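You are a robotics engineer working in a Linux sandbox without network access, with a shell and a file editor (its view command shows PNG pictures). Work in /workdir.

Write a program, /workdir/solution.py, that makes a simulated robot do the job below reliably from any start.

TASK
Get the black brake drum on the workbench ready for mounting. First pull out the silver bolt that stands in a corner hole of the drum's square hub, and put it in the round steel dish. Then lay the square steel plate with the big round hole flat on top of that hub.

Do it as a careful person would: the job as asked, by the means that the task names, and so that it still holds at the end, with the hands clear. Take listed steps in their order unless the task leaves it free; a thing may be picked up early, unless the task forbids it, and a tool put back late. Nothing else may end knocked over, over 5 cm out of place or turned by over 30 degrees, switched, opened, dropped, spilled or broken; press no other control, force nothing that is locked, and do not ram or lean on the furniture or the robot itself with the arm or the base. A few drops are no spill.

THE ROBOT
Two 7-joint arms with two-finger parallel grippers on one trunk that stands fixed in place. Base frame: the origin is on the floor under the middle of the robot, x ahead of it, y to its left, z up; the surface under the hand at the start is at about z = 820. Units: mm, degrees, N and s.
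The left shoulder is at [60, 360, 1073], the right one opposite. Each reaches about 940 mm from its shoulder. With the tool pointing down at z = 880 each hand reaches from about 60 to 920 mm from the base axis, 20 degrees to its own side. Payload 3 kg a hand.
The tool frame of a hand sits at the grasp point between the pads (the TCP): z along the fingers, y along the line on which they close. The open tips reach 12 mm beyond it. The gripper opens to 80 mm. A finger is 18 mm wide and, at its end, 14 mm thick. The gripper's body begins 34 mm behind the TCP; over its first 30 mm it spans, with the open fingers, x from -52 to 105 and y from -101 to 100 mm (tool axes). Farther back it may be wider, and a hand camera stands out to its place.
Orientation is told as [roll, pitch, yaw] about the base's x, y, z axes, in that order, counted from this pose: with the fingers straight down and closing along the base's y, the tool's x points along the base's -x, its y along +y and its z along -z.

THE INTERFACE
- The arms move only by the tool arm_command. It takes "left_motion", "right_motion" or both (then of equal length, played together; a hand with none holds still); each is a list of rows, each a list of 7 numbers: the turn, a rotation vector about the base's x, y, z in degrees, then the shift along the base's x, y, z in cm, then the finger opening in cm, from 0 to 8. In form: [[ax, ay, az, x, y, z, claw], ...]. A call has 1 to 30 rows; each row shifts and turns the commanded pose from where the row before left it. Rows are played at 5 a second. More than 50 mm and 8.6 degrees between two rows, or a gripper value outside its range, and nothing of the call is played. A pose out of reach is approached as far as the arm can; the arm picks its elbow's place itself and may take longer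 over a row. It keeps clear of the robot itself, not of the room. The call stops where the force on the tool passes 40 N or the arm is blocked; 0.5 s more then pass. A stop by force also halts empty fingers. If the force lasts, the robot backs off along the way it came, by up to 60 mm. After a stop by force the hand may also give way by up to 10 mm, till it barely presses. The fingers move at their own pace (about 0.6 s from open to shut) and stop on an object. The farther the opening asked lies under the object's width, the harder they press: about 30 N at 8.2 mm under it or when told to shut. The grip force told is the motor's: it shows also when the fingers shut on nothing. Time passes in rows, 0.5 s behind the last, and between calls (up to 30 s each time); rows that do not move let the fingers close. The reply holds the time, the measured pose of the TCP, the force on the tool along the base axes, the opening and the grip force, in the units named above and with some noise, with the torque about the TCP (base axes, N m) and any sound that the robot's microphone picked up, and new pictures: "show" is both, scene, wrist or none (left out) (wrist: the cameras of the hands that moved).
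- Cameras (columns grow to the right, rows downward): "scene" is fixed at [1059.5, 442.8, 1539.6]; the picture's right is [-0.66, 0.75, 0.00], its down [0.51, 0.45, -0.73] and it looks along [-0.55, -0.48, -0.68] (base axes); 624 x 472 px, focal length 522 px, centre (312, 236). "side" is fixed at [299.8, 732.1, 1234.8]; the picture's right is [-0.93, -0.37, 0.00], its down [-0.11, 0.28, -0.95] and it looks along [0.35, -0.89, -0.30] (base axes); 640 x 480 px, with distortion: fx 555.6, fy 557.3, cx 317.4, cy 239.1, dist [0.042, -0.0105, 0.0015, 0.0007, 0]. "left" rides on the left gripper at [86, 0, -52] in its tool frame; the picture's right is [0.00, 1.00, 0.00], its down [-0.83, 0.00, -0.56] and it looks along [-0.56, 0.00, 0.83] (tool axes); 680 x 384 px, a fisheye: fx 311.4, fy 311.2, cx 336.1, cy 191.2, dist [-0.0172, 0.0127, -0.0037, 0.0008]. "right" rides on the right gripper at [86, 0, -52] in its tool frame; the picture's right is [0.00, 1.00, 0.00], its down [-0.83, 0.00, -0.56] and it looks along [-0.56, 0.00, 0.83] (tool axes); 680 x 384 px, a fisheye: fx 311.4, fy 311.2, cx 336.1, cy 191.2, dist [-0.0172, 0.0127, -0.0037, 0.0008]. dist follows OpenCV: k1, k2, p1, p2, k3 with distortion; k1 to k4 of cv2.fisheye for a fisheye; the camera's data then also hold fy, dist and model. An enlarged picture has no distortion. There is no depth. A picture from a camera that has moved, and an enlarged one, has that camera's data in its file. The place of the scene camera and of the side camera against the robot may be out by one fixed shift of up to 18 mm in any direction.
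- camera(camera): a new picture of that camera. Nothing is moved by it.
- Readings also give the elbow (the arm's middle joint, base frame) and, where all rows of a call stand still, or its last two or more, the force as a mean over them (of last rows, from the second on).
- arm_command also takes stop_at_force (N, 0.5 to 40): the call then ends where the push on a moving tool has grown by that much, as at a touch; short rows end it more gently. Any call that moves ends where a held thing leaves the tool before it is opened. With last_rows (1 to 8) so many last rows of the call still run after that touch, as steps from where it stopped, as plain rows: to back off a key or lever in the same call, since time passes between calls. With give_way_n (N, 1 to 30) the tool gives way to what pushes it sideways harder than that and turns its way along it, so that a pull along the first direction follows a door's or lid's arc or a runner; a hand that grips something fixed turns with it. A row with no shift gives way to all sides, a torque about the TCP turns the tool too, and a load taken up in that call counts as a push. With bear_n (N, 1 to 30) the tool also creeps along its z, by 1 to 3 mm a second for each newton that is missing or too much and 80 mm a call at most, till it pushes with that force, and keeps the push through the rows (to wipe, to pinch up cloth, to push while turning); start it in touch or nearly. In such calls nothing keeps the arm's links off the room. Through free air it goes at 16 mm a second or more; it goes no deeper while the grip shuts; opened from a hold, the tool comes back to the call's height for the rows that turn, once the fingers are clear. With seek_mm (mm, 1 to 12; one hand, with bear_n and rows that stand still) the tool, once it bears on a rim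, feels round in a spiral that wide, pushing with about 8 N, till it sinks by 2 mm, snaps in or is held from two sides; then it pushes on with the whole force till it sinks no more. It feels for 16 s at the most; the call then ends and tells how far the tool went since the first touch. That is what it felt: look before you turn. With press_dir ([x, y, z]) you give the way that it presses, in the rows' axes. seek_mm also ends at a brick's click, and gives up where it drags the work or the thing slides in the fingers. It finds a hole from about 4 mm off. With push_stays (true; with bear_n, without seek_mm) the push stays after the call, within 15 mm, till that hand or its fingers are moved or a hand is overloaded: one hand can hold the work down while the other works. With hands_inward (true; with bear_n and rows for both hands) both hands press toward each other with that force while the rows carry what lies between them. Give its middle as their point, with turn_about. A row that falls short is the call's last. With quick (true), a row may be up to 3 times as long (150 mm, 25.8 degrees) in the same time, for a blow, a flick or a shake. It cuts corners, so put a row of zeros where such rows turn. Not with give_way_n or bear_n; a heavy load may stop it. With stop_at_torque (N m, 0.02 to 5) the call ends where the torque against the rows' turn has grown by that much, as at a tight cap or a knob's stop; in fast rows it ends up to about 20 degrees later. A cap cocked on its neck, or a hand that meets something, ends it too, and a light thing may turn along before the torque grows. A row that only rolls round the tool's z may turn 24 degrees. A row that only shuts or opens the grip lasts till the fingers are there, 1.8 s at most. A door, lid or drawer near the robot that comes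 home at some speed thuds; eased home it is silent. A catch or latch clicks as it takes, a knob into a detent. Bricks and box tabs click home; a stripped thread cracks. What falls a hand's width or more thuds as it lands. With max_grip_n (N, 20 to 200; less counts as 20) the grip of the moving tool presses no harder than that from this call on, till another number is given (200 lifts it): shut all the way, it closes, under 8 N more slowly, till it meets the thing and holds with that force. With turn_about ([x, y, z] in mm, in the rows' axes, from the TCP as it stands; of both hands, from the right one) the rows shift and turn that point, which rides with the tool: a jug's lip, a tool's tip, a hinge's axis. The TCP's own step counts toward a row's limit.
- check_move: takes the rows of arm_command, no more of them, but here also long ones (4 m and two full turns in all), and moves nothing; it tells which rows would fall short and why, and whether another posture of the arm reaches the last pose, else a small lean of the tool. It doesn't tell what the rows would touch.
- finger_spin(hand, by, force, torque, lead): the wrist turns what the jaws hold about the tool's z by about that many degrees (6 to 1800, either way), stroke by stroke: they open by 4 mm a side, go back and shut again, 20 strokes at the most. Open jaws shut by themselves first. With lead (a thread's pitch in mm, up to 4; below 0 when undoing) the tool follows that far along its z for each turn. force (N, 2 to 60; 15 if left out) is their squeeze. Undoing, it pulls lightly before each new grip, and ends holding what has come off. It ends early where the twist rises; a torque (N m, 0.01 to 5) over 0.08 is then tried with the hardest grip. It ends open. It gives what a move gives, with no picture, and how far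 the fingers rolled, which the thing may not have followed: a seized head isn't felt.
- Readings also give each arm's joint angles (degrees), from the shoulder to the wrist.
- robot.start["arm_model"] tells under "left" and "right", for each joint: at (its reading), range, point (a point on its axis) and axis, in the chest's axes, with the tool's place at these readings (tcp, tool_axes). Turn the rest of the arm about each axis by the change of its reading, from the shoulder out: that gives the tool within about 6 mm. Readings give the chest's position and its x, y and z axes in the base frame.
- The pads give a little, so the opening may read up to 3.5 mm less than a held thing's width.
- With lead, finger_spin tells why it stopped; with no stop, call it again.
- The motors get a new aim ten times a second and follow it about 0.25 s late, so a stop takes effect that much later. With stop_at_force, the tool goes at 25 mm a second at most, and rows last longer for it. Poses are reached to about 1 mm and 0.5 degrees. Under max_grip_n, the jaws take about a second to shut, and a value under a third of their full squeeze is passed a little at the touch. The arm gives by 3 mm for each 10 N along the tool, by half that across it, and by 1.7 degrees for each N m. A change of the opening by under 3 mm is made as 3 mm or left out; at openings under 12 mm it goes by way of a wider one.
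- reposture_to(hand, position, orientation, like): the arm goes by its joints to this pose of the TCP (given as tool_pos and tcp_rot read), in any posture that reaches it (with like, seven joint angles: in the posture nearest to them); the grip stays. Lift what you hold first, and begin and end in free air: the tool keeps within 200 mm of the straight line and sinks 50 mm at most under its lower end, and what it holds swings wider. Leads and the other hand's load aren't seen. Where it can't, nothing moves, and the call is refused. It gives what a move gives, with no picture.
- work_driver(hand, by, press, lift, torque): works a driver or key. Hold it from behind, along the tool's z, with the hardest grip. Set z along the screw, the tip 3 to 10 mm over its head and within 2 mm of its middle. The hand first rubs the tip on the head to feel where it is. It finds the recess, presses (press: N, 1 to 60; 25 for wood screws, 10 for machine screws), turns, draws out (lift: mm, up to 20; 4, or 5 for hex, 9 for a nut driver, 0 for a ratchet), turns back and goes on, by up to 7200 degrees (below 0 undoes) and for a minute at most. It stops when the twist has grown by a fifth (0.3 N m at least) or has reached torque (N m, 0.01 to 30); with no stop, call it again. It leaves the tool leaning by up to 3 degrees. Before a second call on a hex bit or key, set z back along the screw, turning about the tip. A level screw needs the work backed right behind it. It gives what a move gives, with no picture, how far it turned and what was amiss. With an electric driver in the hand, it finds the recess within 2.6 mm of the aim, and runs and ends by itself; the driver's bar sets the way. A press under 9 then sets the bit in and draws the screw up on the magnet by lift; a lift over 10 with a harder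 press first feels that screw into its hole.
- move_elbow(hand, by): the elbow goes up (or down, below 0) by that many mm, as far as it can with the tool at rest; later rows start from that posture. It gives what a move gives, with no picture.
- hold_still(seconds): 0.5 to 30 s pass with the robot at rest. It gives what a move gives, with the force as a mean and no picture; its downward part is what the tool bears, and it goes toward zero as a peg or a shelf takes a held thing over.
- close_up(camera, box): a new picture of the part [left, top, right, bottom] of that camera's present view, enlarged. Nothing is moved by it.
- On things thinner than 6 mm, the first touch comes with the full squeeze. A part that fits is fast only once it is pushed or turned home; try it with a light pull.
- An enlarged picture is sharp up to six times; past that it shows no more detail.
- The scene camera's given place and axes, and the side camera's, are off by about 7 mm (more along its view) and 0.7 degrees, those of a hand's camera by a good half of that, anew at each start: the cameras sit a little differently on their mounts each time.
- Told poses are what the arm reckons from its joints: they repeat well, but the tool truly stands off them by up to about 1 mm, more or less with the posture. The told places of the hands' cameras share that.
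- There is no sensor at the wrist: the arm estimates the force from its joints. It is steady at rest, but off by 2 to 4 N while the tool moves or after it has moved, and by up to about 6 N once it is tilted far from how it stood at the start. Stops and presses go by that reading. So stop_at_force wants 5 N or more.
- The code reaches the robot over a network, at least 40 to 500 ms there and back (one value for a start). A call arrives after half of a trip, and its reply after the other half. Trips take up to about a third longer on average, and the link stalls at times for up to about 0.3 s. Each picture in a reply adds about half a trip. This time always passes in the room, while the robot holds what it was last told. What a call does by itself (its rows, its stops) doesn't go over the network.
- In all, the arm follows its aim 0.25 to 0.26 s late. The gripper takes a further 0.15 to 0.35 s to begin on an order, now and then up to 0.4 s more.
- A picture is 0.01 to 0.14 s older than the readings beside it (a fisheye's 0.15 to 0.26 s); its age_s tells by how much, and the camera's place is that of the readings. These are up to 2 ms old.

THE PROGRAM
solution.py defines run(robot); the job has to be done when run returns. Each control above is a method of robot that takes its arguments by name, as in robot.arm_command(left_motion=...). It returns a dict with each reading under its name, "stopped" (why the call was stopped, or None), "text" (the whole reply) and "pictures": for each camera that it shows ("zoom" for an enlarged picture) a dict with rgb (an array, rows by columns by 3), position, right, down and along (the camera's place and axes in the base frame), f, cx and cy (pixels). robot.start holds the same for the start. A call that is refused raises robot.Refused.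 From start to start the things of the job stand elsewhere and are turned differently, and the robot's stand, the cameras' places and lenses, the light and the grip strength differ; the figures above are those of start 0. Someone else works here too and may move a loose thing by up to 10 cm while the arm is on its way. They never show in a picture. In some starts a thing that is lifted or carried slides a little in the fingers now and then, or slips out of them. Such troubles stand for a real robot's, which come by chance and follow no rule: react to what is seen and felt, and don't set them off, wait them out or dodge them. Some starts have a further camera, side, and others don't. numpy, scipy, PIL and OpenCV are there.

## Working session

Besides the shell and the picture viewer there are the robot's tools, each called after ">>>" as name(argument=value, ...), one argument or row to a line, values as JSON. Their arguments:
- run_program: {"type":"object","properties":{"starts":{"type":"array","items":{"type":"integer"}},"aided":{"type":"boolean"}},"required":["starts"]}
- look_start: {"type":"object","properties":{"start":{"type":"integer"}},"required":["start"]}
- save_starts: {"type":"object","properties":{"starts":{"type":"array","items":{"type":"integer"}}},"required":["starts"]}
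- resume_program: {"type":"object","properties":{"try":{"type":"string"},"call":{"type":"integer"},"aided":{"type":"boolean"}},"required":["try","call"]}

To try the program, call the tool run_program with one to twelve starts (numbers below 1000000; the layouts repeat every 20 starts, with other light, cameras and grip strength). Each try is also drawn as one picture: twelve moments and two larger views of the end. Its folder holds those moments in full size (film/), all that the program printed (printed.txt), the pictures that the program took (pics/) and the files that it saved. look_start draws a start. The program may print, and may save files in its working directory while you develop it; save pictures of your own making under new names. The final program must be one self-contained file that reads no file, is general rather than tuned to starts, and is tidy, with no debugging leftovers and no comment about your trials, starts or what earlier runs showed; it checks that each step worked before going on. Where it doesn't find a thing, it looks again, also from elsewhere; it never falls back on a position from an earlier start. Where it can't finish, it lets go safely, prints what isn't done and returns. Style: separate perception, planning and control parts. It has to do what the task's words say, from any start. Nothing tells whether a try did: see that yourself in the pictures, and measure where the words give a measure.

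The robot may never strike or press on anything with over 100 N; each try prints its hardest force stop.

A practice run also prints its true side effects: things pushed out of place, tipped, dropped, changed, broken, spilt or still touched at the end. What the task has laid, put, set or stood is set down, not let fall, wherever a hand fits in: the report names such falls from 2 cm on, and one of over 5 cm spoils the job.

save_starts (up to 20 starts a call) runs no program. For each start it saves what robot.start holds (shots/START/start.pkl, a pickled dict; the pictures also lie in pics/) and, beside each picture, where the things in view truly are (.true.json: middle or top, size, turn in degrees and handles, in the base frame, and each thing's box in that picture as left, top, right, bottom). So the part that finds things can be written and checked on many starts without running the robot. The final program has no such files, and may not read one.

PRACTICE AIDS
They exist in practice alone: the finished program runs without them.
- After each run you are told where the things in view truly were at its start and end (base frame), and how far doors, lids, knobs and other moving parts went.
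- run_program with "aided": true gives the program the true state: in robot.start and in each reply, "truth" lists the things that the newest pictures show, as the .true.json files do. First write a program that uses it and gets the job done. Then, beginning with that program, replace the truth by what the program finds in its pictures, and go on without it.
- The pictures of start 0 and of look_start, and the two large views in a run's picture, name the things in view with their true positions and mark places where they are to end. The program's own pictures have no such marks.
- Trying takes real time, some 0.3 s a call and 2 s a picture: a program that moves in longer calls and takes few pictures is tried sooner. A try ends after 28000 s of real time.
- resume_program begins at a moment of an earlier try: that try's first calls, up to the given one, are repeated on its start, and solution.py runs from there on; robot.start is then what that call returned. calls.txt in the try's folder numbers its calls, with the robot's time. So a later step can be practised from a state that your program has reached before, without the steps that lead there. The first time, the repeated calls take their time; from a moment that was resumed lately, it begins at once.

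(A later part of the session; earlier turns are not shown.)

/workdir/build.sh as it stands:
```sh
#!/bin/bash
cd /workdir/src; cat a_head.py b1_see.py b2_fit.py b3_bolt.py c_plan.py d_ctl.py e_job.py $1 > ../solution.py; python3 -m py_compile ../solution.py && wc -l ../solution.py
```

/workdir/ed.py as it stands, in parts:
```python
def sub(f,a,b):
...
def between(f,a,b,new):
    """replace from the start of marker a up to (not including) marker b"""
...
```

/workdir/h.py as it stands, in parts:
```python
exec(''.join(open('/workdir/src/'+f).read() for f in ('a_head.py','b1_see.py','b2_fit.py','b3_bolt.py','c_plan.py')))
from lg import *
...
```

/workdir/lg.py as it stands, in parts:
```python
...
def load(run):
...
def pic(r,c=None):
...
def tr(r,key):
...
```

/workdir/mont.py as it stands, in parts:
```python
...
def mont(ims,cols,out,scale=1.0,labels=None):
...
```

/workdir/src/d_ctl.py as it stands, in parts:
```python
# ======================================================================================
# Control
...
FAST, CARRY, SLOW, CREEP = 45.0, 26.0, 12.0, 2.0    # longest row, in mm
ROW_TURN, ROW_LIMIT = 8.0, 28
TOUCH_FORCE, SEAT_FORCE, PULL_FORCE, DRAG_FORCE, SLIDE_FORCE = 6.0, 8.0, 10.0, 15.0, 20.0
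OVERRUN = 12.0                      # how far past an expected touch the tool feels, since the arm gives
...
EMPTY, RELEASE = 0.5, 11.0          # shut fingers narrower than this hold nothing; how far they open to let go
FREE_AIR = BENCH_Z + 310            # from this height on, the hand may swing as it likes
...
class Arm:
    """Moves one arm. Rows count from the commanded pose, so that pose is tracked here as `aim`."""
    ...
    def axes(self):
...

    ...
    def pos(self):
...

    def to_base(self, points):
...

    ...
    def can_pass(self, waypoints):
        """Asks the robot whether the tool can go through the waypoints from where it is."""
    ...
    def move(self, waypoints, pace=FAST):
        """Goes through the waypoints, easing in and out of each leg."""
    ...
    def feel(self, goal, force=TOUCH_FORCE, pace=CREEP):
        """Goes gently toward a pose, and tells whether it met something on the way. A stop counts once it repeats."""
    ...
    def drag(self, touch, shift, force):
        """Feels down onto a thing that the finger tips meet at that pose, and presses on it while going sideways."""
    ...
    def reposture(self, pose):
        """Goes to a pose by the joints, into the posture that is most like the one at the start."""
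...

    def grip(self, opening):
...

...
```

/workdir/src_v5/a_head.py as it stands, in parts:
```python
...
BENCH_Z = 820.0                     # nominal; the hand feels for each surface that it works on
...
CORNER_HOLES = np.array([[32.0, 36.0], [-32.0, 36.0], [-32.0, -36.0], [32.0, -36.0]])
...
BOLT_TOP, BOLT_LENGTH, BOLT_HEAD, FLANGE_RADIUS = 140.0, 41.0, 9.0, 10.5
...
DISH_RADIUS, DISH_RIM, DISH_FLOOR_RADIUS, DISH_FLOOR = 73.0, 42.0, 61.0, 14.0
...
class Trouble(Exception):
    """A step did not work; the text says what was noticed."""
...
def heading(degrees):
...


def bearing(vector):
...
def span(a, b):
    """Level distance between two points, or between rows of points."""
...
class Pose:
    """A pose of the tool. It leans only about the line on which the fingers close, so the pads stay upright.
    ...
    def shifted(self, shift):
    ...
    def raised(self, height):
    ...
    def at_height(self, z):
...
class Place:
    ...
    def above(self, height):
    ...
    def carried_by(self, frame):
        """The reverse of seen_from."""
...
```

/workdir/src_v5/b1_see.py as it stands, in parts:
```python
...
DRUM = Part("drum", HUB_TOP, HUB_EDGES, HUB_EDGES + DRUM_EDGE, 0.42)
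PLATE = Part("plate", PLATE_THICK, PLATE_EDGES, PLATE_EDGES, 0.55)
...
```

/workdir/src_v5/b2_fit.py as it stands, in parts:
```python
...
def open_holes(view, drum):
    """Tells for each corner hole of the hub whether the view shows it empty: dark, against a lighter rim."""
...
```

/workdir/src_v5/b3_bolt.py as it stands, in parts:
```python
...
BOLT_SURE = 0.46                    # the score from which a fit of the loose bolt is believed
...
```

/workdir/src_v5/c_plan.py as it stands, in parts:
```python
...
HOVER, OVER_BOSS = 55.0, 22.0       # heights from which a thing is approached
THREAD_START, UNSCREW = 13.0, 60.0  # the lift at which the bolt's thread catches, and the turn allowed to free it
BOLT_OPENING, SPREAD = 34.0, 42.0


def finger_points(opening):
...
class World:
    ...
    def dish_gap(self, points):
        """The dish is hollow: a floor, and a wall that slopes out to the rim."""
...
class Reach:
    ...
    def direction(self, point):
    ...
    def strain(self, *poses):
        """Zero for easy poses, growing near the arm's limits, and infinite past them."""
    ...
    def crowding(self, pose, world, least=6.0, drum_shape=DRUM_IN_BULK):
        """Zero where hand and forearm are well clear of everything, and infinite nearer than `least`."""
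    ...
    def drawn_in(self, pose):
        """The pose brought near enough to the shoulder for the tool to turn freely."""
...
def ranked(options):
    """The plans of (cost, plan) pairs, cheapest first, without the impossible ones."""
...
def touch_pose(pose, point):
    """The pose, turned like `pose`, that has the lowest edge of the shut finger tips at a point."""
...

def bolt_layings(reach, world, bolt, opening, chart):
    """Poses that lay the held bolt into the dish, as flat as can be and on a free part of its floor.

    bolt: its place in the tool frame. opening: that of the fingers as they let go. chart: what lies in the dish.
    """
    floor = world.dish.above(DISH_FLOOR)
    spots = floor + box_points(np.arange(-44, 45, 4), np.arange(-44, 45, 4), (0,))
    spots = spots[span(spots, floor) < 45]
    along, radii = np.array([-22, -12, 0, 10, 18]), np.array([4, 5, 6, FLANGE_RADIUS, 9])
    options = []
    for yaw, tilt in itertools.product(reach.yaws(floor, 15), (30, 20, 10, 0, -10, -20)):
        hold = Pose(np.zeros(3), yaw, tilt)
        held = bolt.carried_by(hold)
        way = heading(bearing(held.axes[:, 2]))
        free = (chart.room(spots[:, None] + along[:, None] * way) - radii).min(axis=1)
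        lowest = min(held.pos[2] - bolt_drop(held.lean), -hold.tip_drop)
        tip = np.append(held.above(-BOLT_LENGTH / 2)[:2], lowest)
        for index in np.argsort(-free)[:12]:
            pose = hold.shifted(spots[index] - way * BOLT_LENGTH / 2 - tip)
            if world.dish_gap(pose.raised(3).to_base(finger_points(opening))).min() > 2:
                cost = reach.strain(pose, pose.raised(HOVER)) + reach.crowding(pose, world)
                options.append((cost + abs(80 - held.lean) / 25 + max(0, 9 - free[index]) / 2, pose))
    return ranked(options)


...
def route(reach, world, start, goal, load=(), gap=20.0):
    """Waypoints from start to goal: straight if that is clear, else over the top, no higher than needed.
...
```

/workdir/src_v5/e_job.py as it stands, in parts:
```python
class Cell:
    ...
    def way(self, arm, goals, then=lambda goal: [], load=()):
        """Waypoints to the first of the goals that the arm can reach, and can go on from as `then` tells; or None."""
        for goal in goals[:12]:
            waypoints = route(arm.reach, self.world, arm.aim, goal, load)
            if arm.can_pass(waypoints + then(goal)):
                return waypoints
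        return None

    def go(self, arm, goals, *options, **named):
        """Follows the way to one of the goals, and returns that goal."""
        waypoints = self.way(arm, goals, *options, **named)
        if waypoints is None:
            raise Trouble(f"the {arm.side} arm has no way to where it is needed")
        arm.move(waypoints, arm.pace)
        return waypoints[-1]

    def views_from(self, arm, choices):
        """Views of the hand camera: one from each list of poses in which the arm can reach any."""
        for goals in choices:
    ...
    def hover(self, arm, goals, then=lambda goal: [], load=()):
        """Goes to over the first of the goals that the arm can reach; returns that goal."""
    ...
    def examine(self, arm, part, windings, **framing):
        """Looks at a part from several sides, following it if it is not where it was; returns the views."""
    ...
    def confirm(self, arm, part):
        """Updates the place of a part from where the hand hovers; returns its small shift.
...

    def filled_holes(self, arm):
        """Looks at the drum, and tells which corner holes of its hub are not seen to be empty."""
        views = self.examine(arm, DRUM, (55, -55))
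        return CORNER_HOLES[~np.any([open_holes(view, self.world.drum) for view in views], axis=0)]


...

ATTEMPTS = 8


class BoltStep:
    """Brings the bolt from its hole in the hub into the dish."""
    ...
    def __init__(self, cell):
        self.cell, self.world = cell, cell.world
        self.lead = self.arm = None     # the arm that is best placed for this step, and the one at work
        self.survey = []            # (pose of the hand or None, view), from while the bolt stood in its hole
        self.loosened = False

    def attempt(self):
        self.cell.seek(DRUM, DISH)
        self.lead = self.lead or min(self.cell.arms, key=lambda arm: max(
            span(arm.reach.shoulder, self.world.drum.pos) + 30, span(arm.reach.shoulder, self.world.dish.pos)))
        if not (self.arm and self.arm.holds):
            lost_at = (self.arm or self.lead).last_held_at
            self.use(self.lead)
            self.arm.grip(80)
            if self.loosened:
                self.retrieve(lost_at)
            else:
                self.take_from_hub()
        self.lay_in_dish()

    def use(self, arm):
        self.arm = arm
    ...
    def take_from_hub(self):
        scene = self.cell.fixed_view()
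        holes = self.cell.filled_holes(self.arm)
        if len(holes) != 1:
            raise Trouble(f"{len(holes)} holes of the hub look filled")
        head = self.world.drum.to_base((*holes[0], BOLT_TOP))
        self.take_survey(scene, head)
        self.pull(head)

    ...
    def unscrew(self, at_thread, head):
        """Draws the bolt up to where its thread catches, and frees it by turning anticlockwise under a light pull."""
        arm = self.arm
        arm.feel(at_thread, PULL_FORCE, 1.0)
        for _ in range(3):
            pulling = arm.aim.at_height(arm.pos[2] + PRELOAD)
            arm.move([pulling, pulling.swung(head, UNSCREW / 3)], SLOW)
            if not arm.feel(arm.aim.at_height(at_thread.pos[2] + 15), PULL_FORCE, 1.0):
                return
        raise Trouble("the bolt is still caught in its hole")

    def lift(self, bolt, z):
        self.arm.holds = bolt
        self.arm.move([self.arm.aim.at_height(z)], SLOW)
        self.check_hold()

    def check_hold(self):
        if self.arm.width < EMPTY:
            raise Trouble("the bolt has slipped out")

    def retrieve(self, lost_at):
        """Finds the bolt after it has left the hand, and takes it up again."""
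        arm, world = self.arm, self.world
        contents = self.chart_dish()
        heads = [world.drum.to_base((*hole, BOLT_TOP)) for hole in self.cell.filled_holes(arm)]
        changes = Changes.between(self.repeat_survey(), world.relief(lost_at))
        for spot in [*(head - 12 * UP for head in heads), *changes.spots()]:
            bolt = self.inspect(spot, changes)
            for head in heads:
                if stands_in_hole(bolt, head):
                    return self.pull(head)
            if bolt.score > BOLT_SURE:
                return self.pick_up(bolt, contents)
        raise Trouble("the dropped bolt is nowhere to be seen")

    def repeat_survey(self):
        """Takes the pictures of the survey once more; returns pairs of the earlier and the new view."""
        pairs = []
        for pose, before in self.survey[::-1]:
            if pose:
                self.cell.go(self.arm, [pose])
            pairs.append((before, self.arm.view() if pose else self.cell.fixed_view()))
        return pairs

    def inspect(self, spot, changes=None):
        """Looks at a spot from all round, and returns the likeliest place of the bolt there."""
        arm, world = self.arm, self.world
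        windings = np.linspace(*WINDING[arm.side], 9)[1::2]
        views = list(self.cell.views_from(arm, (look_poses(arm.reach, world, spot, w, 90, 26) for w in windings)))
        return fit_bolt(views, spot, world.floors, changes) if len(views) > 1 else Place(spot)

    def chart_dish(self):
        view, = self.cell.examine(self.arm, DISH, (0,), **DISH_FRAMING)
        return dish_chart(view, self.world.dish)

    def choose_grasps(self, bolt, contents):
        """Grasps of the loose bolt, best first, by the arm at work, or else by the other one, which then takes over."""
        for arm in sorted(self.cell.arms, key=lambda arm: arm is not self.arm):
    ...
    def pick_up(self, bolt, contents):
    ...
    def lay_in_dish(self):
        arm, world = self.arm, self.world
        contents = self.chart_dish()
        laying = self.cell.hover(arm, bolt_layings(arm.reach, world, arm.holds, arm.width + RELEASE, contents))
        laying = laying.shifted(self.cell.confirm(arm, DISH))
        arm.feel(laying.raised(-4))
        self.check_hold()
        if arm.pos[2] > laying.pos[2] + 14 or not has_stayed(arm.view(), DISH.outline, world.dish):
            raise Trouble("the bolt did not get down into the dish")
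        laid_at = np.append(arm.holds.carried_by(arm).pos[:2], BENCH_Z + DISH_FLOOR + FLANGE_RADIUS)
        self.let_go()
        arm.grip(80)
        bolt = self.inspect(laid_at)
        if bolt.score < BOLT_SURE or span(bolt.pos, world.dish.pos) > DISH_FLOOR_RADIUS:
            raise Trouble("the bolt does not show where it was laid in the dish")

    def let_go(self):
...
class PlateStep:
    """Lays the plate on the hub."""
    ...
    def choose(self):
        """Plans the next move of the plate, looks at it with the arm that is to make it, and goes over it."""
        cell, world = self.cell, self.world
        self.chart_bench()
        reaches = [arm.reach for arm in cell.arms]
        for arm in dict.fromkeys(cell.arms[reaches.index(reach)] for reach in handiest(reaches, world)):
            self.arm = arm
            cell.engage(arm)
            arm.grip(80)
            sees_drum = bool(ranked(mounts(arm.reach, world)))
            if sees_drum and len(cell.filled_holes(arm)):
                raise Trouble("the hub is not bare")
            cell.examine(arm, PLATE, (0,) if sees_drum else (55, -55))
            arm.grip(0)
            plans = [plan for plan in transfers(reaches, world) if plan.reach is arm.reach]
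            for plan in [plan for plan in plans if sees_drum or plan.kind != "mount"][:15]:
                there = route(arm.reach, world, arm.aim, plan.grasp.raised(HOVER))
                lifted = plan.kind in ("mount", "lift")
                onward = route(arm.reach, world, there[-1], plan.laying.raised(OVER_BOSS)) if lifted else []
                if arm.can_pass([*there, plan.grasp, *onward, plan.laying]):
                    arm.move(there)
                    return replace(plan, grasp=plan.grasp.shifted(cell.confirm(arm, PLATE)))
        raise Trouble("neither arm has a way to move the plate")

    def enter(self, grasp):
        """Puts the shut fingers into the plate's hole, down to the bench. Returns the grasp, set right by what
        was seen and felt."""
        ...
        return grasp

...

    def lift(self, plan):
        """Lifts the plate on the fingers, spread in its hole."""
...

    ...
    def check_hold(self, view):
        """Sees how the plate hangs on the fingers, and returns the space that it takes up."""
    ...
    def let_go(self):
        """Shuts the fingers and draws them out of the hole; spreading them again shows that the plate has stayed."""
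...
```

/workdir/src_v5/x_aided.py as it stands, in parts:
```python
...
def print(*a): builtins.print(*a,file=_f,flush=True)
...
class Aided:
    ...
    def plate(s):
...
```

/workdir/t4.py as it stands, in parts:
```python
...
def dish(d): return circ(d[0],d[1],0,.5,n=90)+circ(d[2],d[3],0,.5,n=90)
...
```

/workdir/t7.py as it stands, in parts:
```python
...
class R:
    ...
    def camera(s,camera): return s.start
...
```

```bash
cd /workdir && python - <<'E'
from ed import *
f='e_job.py'
sub(f,'''            if arm.can_pass(waypoints + then(goal)):
                return waypoints
        return None
''','''            if arm.can_pass(waypoints + then(goal)):
                return waypoints
        return self.way(arm, goals, then) if goals and not load and self.unwind(arm, goals[0].pos) else None

    def unwind(self, arm, point):
        """Brings an arm that is wound up into an easy posture, high up on its way to a point. Tells whether it did."""
        for start in (arm.aim, arm.reach.drawn_in(arm.aim)) if arm.is_wound_up else ():
            waypoints = route(arm.reach, self.world, arm.aim, start.at_height(max(start.pos[2], FREE_AIR)))
            if arm.can_pass(waypoints):
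                arm.move(waypoints, arm.pace)
                arm.reposture(arm.reach.drawn_in(Pose(point, arm.reach.direction(point))).at_height(FREE_AIR))
                return not arm.is_wound_up
        return False
''')
between(f,'    def filled_holes(self, arm):','# ======','''    def filled_holes(self, arm, expected):
        """Looks at the drum, and tells which corner holes of its hub are not seen to be empty.

        If those are more than expected, it also looks from higher up, since the boss may have hidden one.
        """
        empty = np.zeros(len(CORNER_HOLES), bool)
        for windings, framing in (((55, -55), {}), ((90, -90), {"height": 170, "angle": 24})):
            for view in self.examine(arm, DRUM, windings, **framing):
                empty |= open_holes(view, self.world.drum)
            if np.sum(~empty) <= expected:
                break
        return CORNER_HOLES[~empty]


''')
sub(f,'holes = self.cell.filled_holes(self.arm)','holes = self.cell.filled_holes(self.arm, 1)')
sub(f,'in self.cell.filled_holes(arm)]','in self.cell.filled_holes(arm, 1)]')
sub(f,'len(cell.filled_holes(arm))','len(cell.filled_holes(arm, 0))')
sub(f,'ATTEMPTS = 8\n','ATTEMPTS = 10\nHARMLESS_FALL = 30.0\n')
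sub(f,'''        self.loosened = False

''','''        self.loosened = False
        self.came_down = False      # whether the bolt last left the hand low in the dish
        self.tries_in_dish = 5      # left for taking up a bolt that fell into the dish

''')
sub(f,'''                self.take_from_hub()
        self.lay_in_dish()
''','''                self.take_from_hub()
        if self.arm.holds:
            self.lay_in_dish()
''')
sub(f,'''        self.arm.holds = bolt
''','''        self.arm.holds, self.came_down = bolt, False
''')
sub(f,'"""Finds the bolt after it has left the hand, and takes it up again."""','"""Finds the bolt after it has left the hand, and takes it up again unless it may stay where it lies."""')
sub(f,'''            if bolt.score > BOLT_SURE:
                return self.pick_up(bolt, contents)
        raise Trouble("the dropped bolt is nowhere to be seen")
''','''            if bolt.score > BOLT_SURE:
                return self.take_from_dish(bolt, contents) if self.is_in_dish(bolt) else self.pick_up(bolt, contents)
        raise Trouble("the dropped bolt is nowhere to be seen")

    def is_in_dish(self, bolt):
        return bolt.score > BOLT_SURE and span(bolt.pos, self.world.dish.pos) < DISH_FLOOR_RADIUS

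    def take_from_dish(self, bolt, contents):
        """Takes up a bolt that fell into the dish from high up, to lay it down properly; if need be, it is first
        rolled away from the wall."""
        if self.came_down or not self.tries_in_dish:
            return print("The bolt lies in the dish, and is left there.")
        self.tries_in_dish -= 1
        for _ in range(3):
            touches = ranked(rollings(self.arm.reach, self.world, bolt))
            if not touches:
                break
            self.arm.grip(0)
            shift = ROLL_STROKE * away_from_wall(bolt, self.world.dish)
            self.arm.drag(self.cell.hover(self.arm, touches), shift, ROLL_FORCE)
            self.arm.grip(80)
            contents, bolt = self.chart_dish(), self.inspect(bolt.pos + shift / 2)
            if not self.is_in_dish(bolt):
                raise Trouble("the bolt does not show where it was rolled to")
        self.pick_up(bolt, contents)
''')
sub(f,'''        arm.feel(laying.raised(-4))
        self.check_hold()
''','''        arm.feel(laying.raised(-4))
        self.came_down = not arm.holds and arm.last_held_at[2] < laying.pos[2] + HARMLESS_FALL
        self.check_hold()
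''')
sub(f,'''        self.let_go()
        arm.grip(80)
        bolt = self.inspect(laid_at)
        if bolt.score < BOLT_SURE or span(bolt.pos, world.dish.pos) > DISH_FLOOR_RADIUS:
''','''        self.came_down = True
        self.let_go()
        arm.grip(80)
        if not self.is_in_dish(self.inspect(laid_at)):
''')
sub(f,'''        if self.arm.width < EMPTY:
            raise Trouble("the bolt has slipped out")''','''        if self.arm.width < EMPTY or not self.arm.holds:
            raise Trouble("the bolt has slipped out")''')
between(f,'''            for plan in [plan for plan in plans if sees_drum''','''    def enter(self''','''            plans = [plan for plan in plans if sees_drum or plan.kind != "mount"][:15]
            plan = self.approach(plans)
            if not plan and plans and cell.unwind(arm, world.plate.pos):
                plan = self.approach(plans)
            if plan:
                return replace(plan, grasp=plan.grasp.shifted(cell.confirm(arm, PLATE)))
        raise Trouble("neither arm has a way to move the plate")

    def approach(self, plans):
        """Goes over the grasp of the first plan that the arm can carry out, and returns that plan, or None."""
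        arm = self.arm
        for plan in plans:
            there = route(arm.reach, self.world, arm.aim, plan.grasp.raised(HOVER))
            lifted = plan.kind in ("mount", "lift")
            onward = route(arm.reach, self.world, there[-1], plan.laying.raised(OVER_BOSS)) if lifted else []
            if arm.can_pass([*there, plan.grasp, *onward, plan.laying]):
                arm.move(there)
                return plan
        return None

''')
between(f,'''        arm = self.arm
        arm.move([plan.grasp.raised(15)], SLOW)''','''    def lift(self, plan)''','''        shift = (plan.laying.pos - plan.grasp.pos) * (1, 1, 0)
        self.arm.drag(plan.grasp, shift, DRAG_FORCE)
        self.world.plate = replace(self.world.plate, pos=self.world.plate.pos + shift)

''')
sub('d_ctl.py','TOUCH_FORCE, SEAT_FORCE, PULL_FORCE, DRAG_FORCE, SLIDE_FORCE = 6.0, 8.0, 10.0, 15.0, 20.0','TOUCH_FORCE, SEAT_FORCE, ROLL_FORCE, PULL_FORCE, DRAG_FORCE, SLIDE_FORCE = 6.0, 8.0, 8.0, 10.0, 15.0, 20.0')
sub('c_plan.py','BOLT_OPENING, SPREAD = 34.0, 42.0\n','BOLT_OPENING, SPREAD = 34.0, 42.0\nROLL_STROKE = 22.0                  # a bolt that rolls under the finger tips stays under them for this stroke\n')
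sub('c_plan.py','''def bolt_layings(''','''def away_from_wall(bolt, dish):
    """The way in which a lying bolt has to roll to get nearer to the middle of the dish."""
    across = heading(bearing(bolt.axes[:, 2]) + 90)
    return across if across @ (dish.pos - bolt.pos) > 0 else -across


def rollings(reach, world, bolt):
    """(cost, pose) of the ways to put the shut finger tips on the flange of a bolt that lies along the wall of the
    dish. There are none where a finger fits between the two."""
    way = away_from_wall(bolt, world.dish)
    if bolt.lean < 60 or span(bolt.pos - 22 * way, world.dish.pos) < DISH_FLOOR_RADIUS - 2:
        return
    crest = np.append(bolt.above(6)[:2], BENCH_Z + DISH_FLOOR + 2 * FLANGE_RADIUS)
    for turns, inward in itertools.product((-2, -1, 0, 1, 2), (-2, 0, 2, 4, 6)):
        pose = touch_pose(Pose(crest, bearing(way) + 90 + 180 * turns), crest + inward * way)
        if world.dish_gap(pose.to_base(finger_points(0))).min() > 2.5:
            yield inward / 4 + reach.strain(pose, pose.raised(HOVER)) + reach.crowding(pose, world), pose


def bolt_layings(''')
E
ls src; cat src/x_drop*.py
```

```text
a_head.py
b1_see.py
b2_fit.py
b3_bolt.py
c_plan.py
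d_ctl.py
e_job.py
x_aided.py
x_caught.py
x_dev.py
x_dev2.py
x_drop.py
x_few.py
x_leave.py
x_off.py
x_probe.py
x_pull.py
x_resume.py
x_survey.py
x_thread.py

_lay = BoltStep.lay_in_dish
ATTEMPTS = 7
def _drop(self):
    n = getattr(self, 'dropped', 0)
    if n >= 2:
        return _lay(self)
    self.dropped = n + 1
    arm, world = self.arm, self.world
    if n == 0:
        self.top = arm.aim
        self.rng = np.random.default_rng(int(abs(self.cell.robot.start['left_tool_pos'][0] * 10 + world.dish.pos[0] * 1000)))
    else:
        self.cell.go(arm, [self.top])
    goal = look_poses(arm.reach, world, world.dish.above(DISH_FLOOR), 0, **DISH_FRAMING)[0]
    path = [arm.aim] + route(arm.reach, world, arm.aim, goal)
    k = int(np.argmax([span(a.pos, b.pos) for a, b in zip(path, path[1:])]))
    arm.move(path[1:k + 1], CARRY)
    s = np.linspace(0, 1, 20)[1:]
    poses = [path[k].towards(path[k + 1], x) for x in s * s * (3 - 2 * s)]
    rows = rows_through([arm.aim, *poses], 0)
    j = int(self.rng.integers(0, 15)) if n == 0 else int(self.rng.integers(11, 18))
    for r in rows[j:]: r[6] = min(arm.width / 10 + 2, 8)
    arm.reading = arm.robot.arm_command(**{arm.side + '_motion': rows})
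    arm.aim = arm.measured(poses[-1].yaw) if arm.reading['stopped'] else poses[-1]
    arm.holds = None
    arm.last_held_at = poses[min(j + 2, len(poses) - 1)].pos
    raise Trouble('drop %d' % j)
BoltStep.lay_in_dish = _drop
PlateStep.attempt = lambda self: None
```

```bash
cd /workdir && cat > src/x_wall.py <<'E'

_lay = BoltStep.lay_in_dish
ATTEMPTS = 9
def _truth(robot_reply, key):
    T = robot_reply.get('truth') or []; T = T['things'] if isinstance(T, dict) else T
    t = [t for t in T if key in t['name']]
    return np.array([*t[0]['centre'], t[0]['yaw']]) if t else None
def _say(self, tag):
    r = self.cell.robot.camera(camera=self.arm.side)
    b, d = _truth(r, 'silver'), _truth(r, 'dish')
    print(tag, 'r=%.0f' % span(b, d) if b is not None and d is not None else '?', 'dish', d[[0, 1, 3]].astype(int).tolist() if d is not None else '?')
def _drop(self):
    n = getattr(self, 'dropped', 0)
    if n >= 2:
        return _lay(self)
    self.dropped = n + 1
    self.tries_in_dish = 5
    arm, world = self.arm, self.world
    self.chart_dish()
    rng = np.random.default_rng(int(abs(self.cell.robot.start['left_tool_pos'][0] * 10 + world.dish.pos[0] * 1000)) + n)
    yaw = arm.reach.direction(world.dish.pos) + rng.uniform(-70, 70)
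    hold = Pose(np.zeros(3), yaw, 20 if arm.holds.carried_by(Pose(np.zeros(3), 0, 0)).lean < 50 else 0)
    held = arm.holds.carried_by(hold)
    side = heading(bearing(held.axes[:, 2]) + rng.choice([-90, 90]) + rng.uniform(-25, 25))
    pose = hold.shifted(world.dish.above(DISH_RIM + 22) + 50 * side - held.pos)
    self.cell.go(arm, [pose.raised(40)])
    arm.move([pose], SLOW)
    self.let_go()
    raise Trouble('drop')
BoltStep.lay_in_dish = _drop
_drag = Arm.drag
_pick = BoltStep.pick_up
_tfd = BoltStep.take_from_dish
def _t(self, bolt, contents):
    _say(self, 'found'); Arm.step = self
    return _tfd(self, bolt, contents)
def _d(arm, *a):
    _drag(arm, *a); _say(Arm.step, 'rolled')
def _p(self, bolt, contents):
    _pick(self, bolt, contents); _say(self, 'picked w=%.0f' % self.arm.width)
BoltStep.take_from_dish, Arm.drag, BoltStep.pick_up = _t, _d, _p
PlateStep.attempt = lambda self: None
E
./build.sh "x_wall.py x_dev.py"; awk 'length>120' src/[a-e]*.py
```

```text
2008 ../solution.py
```

>>> run_program(
  starts=[103,118,100,106,107,116],
  aided=true,
)

```text
start 103: the program ran to its end; ended at 673 s after 391 calls; force stops 0; side effects: none; picture: runs/046_start103/film.png
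truly, at the start (base frame, mm): silver flange bolt middle [725.0, 99.0, 939.0], turned 41.0 degrees; steel parts dish middle [610.0, -292.0, 841.0], turned 102.0 degrees; steel setting plate middle [892.0, 365.0, 825.0], turned -91.0 degrees; right brake drum middle [676.0, 105.0, 888.0], turned 41.0 degrees; nut middle [633.0, -269.0, 838.0], turned 137.0 degrees; nut middle [598.0, -293.0, 838.0], turned 167.0 degrees; nut middle [633.0, -314.0, 838.0], turned 107.0 degrees; washer middle [581.0, -265.0, 835.0], turned 97.0 degrees; washer middle [586.0, -323.0, 835.0], turned 97.0 degrees; crumpled paper ball middle [742.0, -461.0, 846.0], turned -135.0 degrees
truly, at the end (base frame, mm): silver flange bolt middle [624.0, -260.0, 842.0], turned 64.0 degrees; steel parts dish middle [610.0, -292.0, 841.0], turned 102.0 degrees; steel setting plate middle [892.0, 365.0, 825.0], turned -91.0 degrees; right brake drum middle [676.0, 105.0, 888.0], turned 41.0 degrees
[43 64s] Trouble: the bolt has slipped out.
[112 176s] Trouble: drop.
[152 232s] found r=49 dish [610, -292, 102]
[163 258s] rolled r=41 dish [610, -292, 102]
[190 305s] rolled r=33 dish [610, -292, 102]
[220 368s] picked w=8 r=30 dish [610, -292, 102]
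[229 381s] Trouble: drop.
[269 436s] found r=48 dish [610, -292, 102]
[280 465s] rolled r=49 dish [610, -292, 102]
[307 515s] rolled r=41 dish [610, -292, 102]
[334 564s] rolled r=33 dish [610, -292, 102]
[361 623s] picked w=41 r=32 dish [610, -292, 102]

start 118: the program ran to its end; ended at 384 s after 213 calls; force stops 1, the hardest at 40 N; side effects: none; picture: runs/046_start118/film.png
truly, at the start (base frame, mm): silver flange bolt middle [810.0, -192.0, 939.0], turned 163.0 degrees; steel parts dish middle [489.0, 60.0, 841.0], turned 28.0 degrees; steel setting plate middle [835.0, 247.0, 825.0], turned 113.0 degrees; right brake drum middle [830.0, -236.0, 888.0], turned 163.0 degrees; washer middle [506.0, 96.0, 835.0], turned 23.0 degrees; nut middle [484.0, 71.0, 838.0], turned 93.0 degrees; nut middle [517.0, 45.0, 838.0], turned 63.0 degrees; washer middle [452.0, 75.0, 835.0], turned 24.0 degrees; nut middle [474.0, 32.0, 838.0], turned 33.0 degrees
truly, at the end (base frame, mm): silver flange bolt middle [488.0, 92.0, 842.0], turned -128.0 degrees; steel parts dish middle [489.0, 60.0, 841.0], turned 28.0 degrees; steel setting plate middle [835.0, 247.0, 825.0], turned 113.0 degrees; right brake drum middle [830.0, -236.0, 888.0], turned 163.0 degrees
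[45 73s] Trouble: the right arm was stopped (stopped in row 14 (right hand): the held thing left the tool).
[96 163s] picked w=8 r=191 dish [489, 60, 28]
[105 178s] Trouble: drop.
[145 241s] found r=39 dish [489, 60, 28]
[156 269s] rolled r=31 dish [489, 60, 28]
[183 328s] picked w=42 r=31 dish [489, 60, 28]

start 100: the program ran to its end; ended at 403 s after 207 calls; force stops 0; side effects: none; picture: runs/046_start100/film.png
truly, at the start (base frame, mm): silver flange bolt middle [743.0, 17.0, 939.0], turned -135.0 degrees; steel parts dish middle [587.0, -180.0, 841.0], turned -91.0 degrees; steel setting plate middle [706.0, 215.0, 825.0], turned -34.0 degrees; right brake drum middle [792.0, 14.0, 888.0], turned -135.0 degrees; nut middle [560.0, -197.0, 838.0], turned -56.0 degrees; nut middle [599.0, -181.0, 838.0], turned -26.0 degrees; nut middle [570.0, -153.0, 838.0], turned -86.0 degrees; washer middle [610.0, -212.0, 835.0], turned -96.0 degrees; washer middle [618.0, -155.0, 835.0], turned -96.0 degrees
truly, at the end (base frame, mm): silver flange bolt middle [547.0, -178.0, 842.0], turned 83.0 degrees; steel parts dish middle [587.0, -180.0, 841.0], turned -91.0 degrees; steel setting plate middle [706.0, 215.0, 825.0], turned -34.0 degrees; right brake drum middle [792.0, 14.0, 888.0], turned -135.0 degrees
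[47 76s] Trouble: the left arm has no way to where it is needed.
[59 96s] Trouble: the left arm fell short by 11 mm.
[61 98s] Trouble: the left arm fell short by 34 mm.
[102 164s] found r=51 dish [587, -180, -91]
[113 195s] rolled r=44 dish [587, -180, -91]
[141 256s] rolled r=37 dish [587, -180, -91]
[178 340s] picked w=16 r=37 dish [587, -180, -91]

start 106: the program ran to its end; ended at 440 s after 245 calls; force stops 0; side effects: none; picture: runs/046_start106/film.png
truly, at the start (base frame, mm): silver flange bolt middle [669.0, 321.0, 939.0], turned 1.0 degrees; steel parts dish middle [552.0, 111.0, 841.0], turned -149.0 degrees; steel setting plate middle [367.0, 502.0, 825.0], turned 23.0 degrees; right brake drum middle [636.0, 357.0, 888.0], turned 1.0 degrees; nut middle [523.0, 124.0, 838.0], turned -114.0 degrees; washer middle [537.0, 74.0, 835.0], turned -154.0 degrees; nut middle [557.0, 100.0, 838.0], turned -84.0 degrees; nut middle [566.0, 140.0, 838.0], turned -144.0 degrees; washer middle [590.0, 98.0, 835.0], turned -154.0 degrees; sponge middle [560.0, 630.0, 836.0]
truly, at the end (base frame, mm): silver flange bolt middle [557.0, 112.0, 842.0], turned -99.0 degrees; steel parts dish middle [551.0, 109.0, 841.0], turned -151.0 degrees; steel setting plate middle [367.0, 502.0, 825.0], turned 23.0 degrees; right brake drum middle [636.0, 357.0, 888.0], turned 1.0 degrees
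[52 81s] Trouble: drop.
[93 144s] found r=50 dish [552, 111, -149]
[104 176s] picked w=15 r=53 dish [552, 111, -149]
[113 192s] Trouble: drop.
[154 256s] found r=53 dish [552, 111, -149]
[163 287s] Trouble: the fingers missed the bolt.
[205 352s] found r=43 dish [551, 109, -151]
[218 391s] picked w=1 r=54 dish [551, 109, -151]

start 107: the program ran to its end; ended at 482 s after 274 calls; force stops 0; side effects: none; picture: runs/046_start107/film.png
truly, at the start (base frame, mm): silver flange bolt middle [773.0, -121.0, 939.0], turned 134.0 degrees; steel parts dish middle [406.0, -182.0, 841.0], turned 83.0 degrees; steel setting plate middle [632.0, 107.0, 825.0], turned 38.0 degrees; right brake drum middle [770.0, -170.0, 888.0], turned 135.0 degrees; nut middle [420.0, -211.0, 838.0], turned 88.0 degrees; nut middle [435.0, -168.0, 838.0], turned 118.0 degrees; crumpled paper ball middle [671.0, -532.0, 846.0], turned -135.0 degrees; nut middle [394.0, -180.0, 838.0], turned 148.0 degrees; washer middle [373.0, -204.0, 835.0], turned 78.0 degrees
truly, at the end (base frame, mm): silver flange bolt middle [436.0, -188.0, 842.0], turned 55.0 degrees; steel parts dish middle [406.0, -182.0, 841.0], turned 83.0 degrees; steel setting plate middle [632.0, 107.0, 825.0], turned 38.0 degrees; right brake drum middle [770.0, -170.0, 888.0], turned 135.0 degrees
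[51 80s] Trouble: drop.
[91 135s] found r=51 dish [406, -182, 83]
[101 157s] rolled r=42 dish [406, -182, 83]
[127 202s] rolled r=34 dish [406, -182, 83]
[154 261s] picked w=20 r=35 dish [406, -182, 83]
[163 272s] Trouble: drop.
[203 326s] found r=42 dish [406, -182, 83]
[214 355s] rolled r=35 dish [406, -182, 83]
[243 418s] picked w=8 r=35 dish [406, -182, 83]

start 116: the program ran to its end; ended at 921 s after 452 calls; force stops 1, the hardest at 40 N; side effects: drum right bolt1 was dropped, not set down; silver flange bolt was let fall 10 cm into its place; picture: runs/046_start116/film.png
truly, at the start (base frame, mm): silver flange bolt middle [651.0, -97.0, 939.0], turned -124.0 degrees; steel parts dish middle [591.0, -362.0, 841.0], turned -111.0 degrees; steel setting plate middle [818.0, 323.0, 825.0], turned -132.0 degrees; right brake drum middle [699.0, -91.0, 888.0], turned -124.0 degrees; nut middle [584.0, -331.0, 838.0], turned -106.0 degrees; nut middle [560.0, -369.0, 838.0], turned -76.0 degrees; nut middle [602.0, -367.0, 838.0], turned -46.0 degrees; washer middle [629.0, -349.0, 835.0], turned -116.0 degrees; washer middle [601.0, -400.0, 835.0], turned -116.0 degrees
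truly, at the end (base frame, mm): silver flange bolt middle [625.0, -211.0, 840.0], turned -68.0 degrees; steel parts dish middle [590.0, -370.0, 841.0], turned -112.0 degrees; steel setting plate middle [818.0, 323.0, 825.0], turned -132.0 degrees; right brake drum middle [699.0, -91.0, 888.0], turned -124.0 degrees
[45 80s] Trouble: the right arm was stopped (stopped in row 9 (right hand): the held thing left the tool).
[137 259s] Trouble: the dropped bolt is nowhere to be seen.
[187 370s] Trouble: the right arm was stopped (stopped in row 5 (right hand): the held thing left the tool).
[238 476s] picked w=41 r=83 dish [590, -370, -112]
[241 479s] Trouble: the right arm was stopped (stopped in row 1 (right hand): the held thing left the tool).
[303 617s] Trouble: the fingers missed the bolt.
[353 726s] Trouble: the fingers missed the bolt.
[408 823s] found r=163 dish [590, -370, -112]
[421 862s] picked w=18 r=163 dish [590, -370, -112]
```

```bash
cd /workdir && python - <<'E'
from lg import *
L=load('046_start116')
last=None
for i,(n,kw,r) in enumerate(L):
    if isinstance(r,str): print(i,r); continue
    if n=='camera':
        t=tr(r,'silver')
        if t and t!=last: print(i,'bolt',t); last=t
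E
python lg.py 046_start116 40 47 | cut -c1-150; python lg.py 046_start116 170 242 | grep -v "check ok\|CAM" | cut -c1-130;  python lg.py 046_start116 290 304 | grep -v "check ok\|CAM" | cut -c1-130
```

```text
5 bolt ([651.0, -97.0, 939.0], -124.0, 0)
52 bolt ([587.0, -293.0, 828.0], -61.0, 79)
194 bolt ([597.0, -287.0, 828.0], -59.0, 79)
238 bolt ([596.0, -287.0, 883.0], -60.0, 79)
248 bolt ([625.0, -211.0, 840.0], -68.0, 180)
40 68s r 1 F [648.1, -97.4, 979.6] [0, -20, -6] f [3, 3, -2] w 14.1 
41 71s r 10 F [648.0, -98.5, 980.2] [0, -20, 14] f [4, 2, 0] w 14.1 
42 75s r 14 F10.0 [646.3, -99.1, 992.9] [0, -20, 14] f [0, -1, 0] w 14.1 
43 76s r 4 F [647.2, -99.3, 1020.4] [0, -20, 14] f [0, -2, 0] w 14.1 
44 check ok
45 80s r 15 F [613.4, -245.7, 988.4] [0, -8, 7] f [0, -2, 0] w 0.0 stopped in row 9 (right hand): the held thing left the tool; the commanded pose is 
46 81s r 1 F [613.4, -245.7, 988.4] [0, -8, 7] f [0, -2, -1] w 0.0 
170 324s r 15 F [658.4, -277.1, 979.7] [0, 15, 13] f [-1, 0, -1] w 80.1 
173 330s r 18 F [602.9, -245.1, 979.8] [0, 15, 105] f [1, 0, -1] w 80.1 
176 334s r 12 F [614.5, -288.9, 949.6] [0, 0, 166] f [0, 1, 1] w 80.1 
180 354s r 18 F [612.8, -281.5, 915.5] [0, 0, 71] f [-1, 0, 2] w 80.1 
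181 356s r 1 F [612.7, -281.9, 884.8] [0, 0, 71] f [1, -2, -1] w 80.1 
182 357s r 1 F [612.6, -282.4, 885.3] [0, 0, 71] f [1, -2, -1] w 60.9 
183 364s r 28 F6.0 [613.2, -281.4, 832.6] [0, 0, 71] f [1, -1, 1] w 60.9 stopped in row 28 (right hand): the force on the tool cha
184 365s r 2 F6.0 [612.3, -281.5, 832.5] [0, 0, 71] f [1, 0, 6] w 60.9 
185 366s r 1 F [611.9, -281.0, 832.8] [0, 0, 72] f [1, -1, 0] w 47.5 stopped in row 1 (right hand): the force on the tool passed i
186 369s r 6 F10.0 [612.8, -280.6, 843.9] [0, 0, 72] f [1, 1, 1] w 10.3 
187 370s r 6 F [612.6, -281.3, 875.6] [0, 0, 72] f [0, 0, 0] w 0.0 stopped in row 5 (right hand): the held thing left the tool; th
188 371s r 1 F [612.7, -281.2, 875.6] [0, 0, 72] f [0, 1, 0] w 0.0 
189 373s r 1 F [612.6, -281.3, 875.5] [0, 0, 72] f [0, 1, 0] w 11.0 
190 375s r 7 F [613.0, -281.6, 930.7] [0, 0, 72] f [-1, -2, -1] w 11.0 
191 377s r 1 F [612.8, -281.5, 930.4] [0, 0, 72] f [-1, -2, -1] w 80.1 
193 381s r 14 F [610.0, -362.9, 969.3] [0, 0, 0] f [-2, -1, 2] w 80.1 
196 386s r 15 F [698.9, -91.1, 1052.2] [0, 0, 78] f [0, -1, 1] w 80.1 
199 393s r 21 F [699.1, -91.1, 1052.5] [0, 0, -32] f [0, 0, 0] w 80.1 
202 396s r 6 F [601.6, -209.7, 1059.8] [0, 0, -58] f [-2, 0, 1] w 80.1 
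205 403s r 27 F [616.7, -283.5, 1060.2] [0, 0, 82] f [0, 2, 1] w 80.1 
208 407s r 8 F [698.8, -91.8, 1120.9] [0, 0, 78] f [1, -2, 0] w 80.1 
211 413s r 21 F [698.7, -91.7, 1122.0] [0, 0, -32] f [-1, -1, 1] w 80.1 
214 418s r 19 F [340.5, -491.8, 1223.6] [0, 0, -25] f [1, -1, 1] w 80.1 
217 424s r 15 F [602.2, -285.9, 950.3] [0, 0, -62] f [0, 0, 1] w 80.1 
220 429s r 15 F [602.4, -285.3, 950.3] [0, 0, 14] f [-1, -1, 2] w 80.1 
223 435s r 18 F [597.3, -266.5, 950.4] [0, 0, 106] f [2, -1, 1] w 80.1 
226 439s r 12 F [602.9, -285.2, 950.5] [0, 0, 167] f [0, 0, 1] w 80.1 
230 459s r 18 F [598.7, -282.5, 908.0] [0, 0, 72] f [-1, -1, 3] w 80.1 
231 460s r 1 F [598.3, -283.3, 888.2] [0, 0, 72] f [-1, -1, -1] w 80.1 
232 462s r 1 F [598.6, -282.8, 888.3] [0, 0, 72] f [1, -2, 1] w 60.9 
233 468s r 28 F6.0 [598.2, -282.8, 832.6] [0, 0, 72] f [-2, -1, 1] w 60.9 
234 470s r 1 F6.0 [598.5, -282.9, 832.5] [0, 0, 72] f [-3, -1, 5] w 60.7 
235 472s r 1 F [599.0, -282.8, 832.4] [0, 0, 72] f [-1, -2, 5] w 41.1 
236 474s r 6 F10.0 [598.4, -282.7, 842.2] [0, 0, 72] f [2, 0, -1] w 41.1 
237 476s r 6 F [598.1, -282.6, 886.8] [0, 0, 72] f [0, -1, 0] w 41.1 
240 478s r 2 F [598.1, -282.9, 907.1] [0, 0, 72] f [0, -1, 0] w 32.6 
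241 479s r 17 F [598.2, -282.9, 907.3] [0, 0, 72] f [0, -1, 0] w 0.0 stopped in row 1 (right hand): the held thing left the tool; 
290 572s r 15 F [617.1, -286.1, 935.3] [0, 0, 88] f [1, 0, -2] w 79.9 
293 578s r 20 F [616.9, -305.5, 950.7] [0, 0, -165] f [-1, 0, 1] w 79.9 
297 600s r 15 F [633.1, -307.9, 930.2] [0, 0, 118] f [0, -3, 0] w 79.9 
298 604s r 15 F [650.0, -310.2, 910.2] [0, 0, 41] f [-2, -1, 2] w 79.9 
299 605s r 1 F [649.9, -309.8, 889.7] [0, 0, 41] f [-4, -1, 1] w 79.9 
300 608s r 1 F [650.0, -310.1, 890.0] [0, 0, 41] f [-3, -1, 1] w 38.7 
301 614s r 28 F6.0 [649.9, -309.9, 833.7] [0, 0, 41] f [0, -2, 0] w 38.7 
302 615s r 1 F6.0 [649.8, -309.9, 832.3] [0, 0, 41] f [0, -1, 0] w 38.7 
303 617s r 1 F [649.8, -309.8, 832.2] [0, 0, 41] f [0, -1, 0] w 0.0 
```

```bash
cd /workdir && python - <<'E'
from lg import *
from mont import mont
L=load('046_start116')
cams=[i for i,(n,kw,r) in enumerate(L) if n=='camera']
print([i for i in cams if 45<i<140],[i for i in cams if 240<i<452])
I=[75,78,81,84,174,238,248,268,270,274,277,280]
I=[min(cams,key=lambda c:abs(c-i)) for i in I]
mont([pic(L[i][2])['rgb'][...,::-1] for i in I],3,'v/m.png',0.75,I)
E
```

```text
[52, 55, 58, 61, 64, 67, 70, 73, 76, 79, 82, 85, 89, 92, 95, 98, 102, 105, 108, 111, 115, 118, 121, 124, 128, 131, 134, 137] [248, 251, 254, 257, 260, 263, 266, 269, 272, 275, 278, 281, 285, 288, 291, 294, 311, 314, 317, 320, 323, 326, 329, 332, 335, 338, 341, 344, 361, 364, 367, 370, 373, 376, 379, 382, 385, 388, 391, 394, 398, 401, 404, 407, 408, 421, 425, 429, 433, 440, 443, 446, 449]
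```

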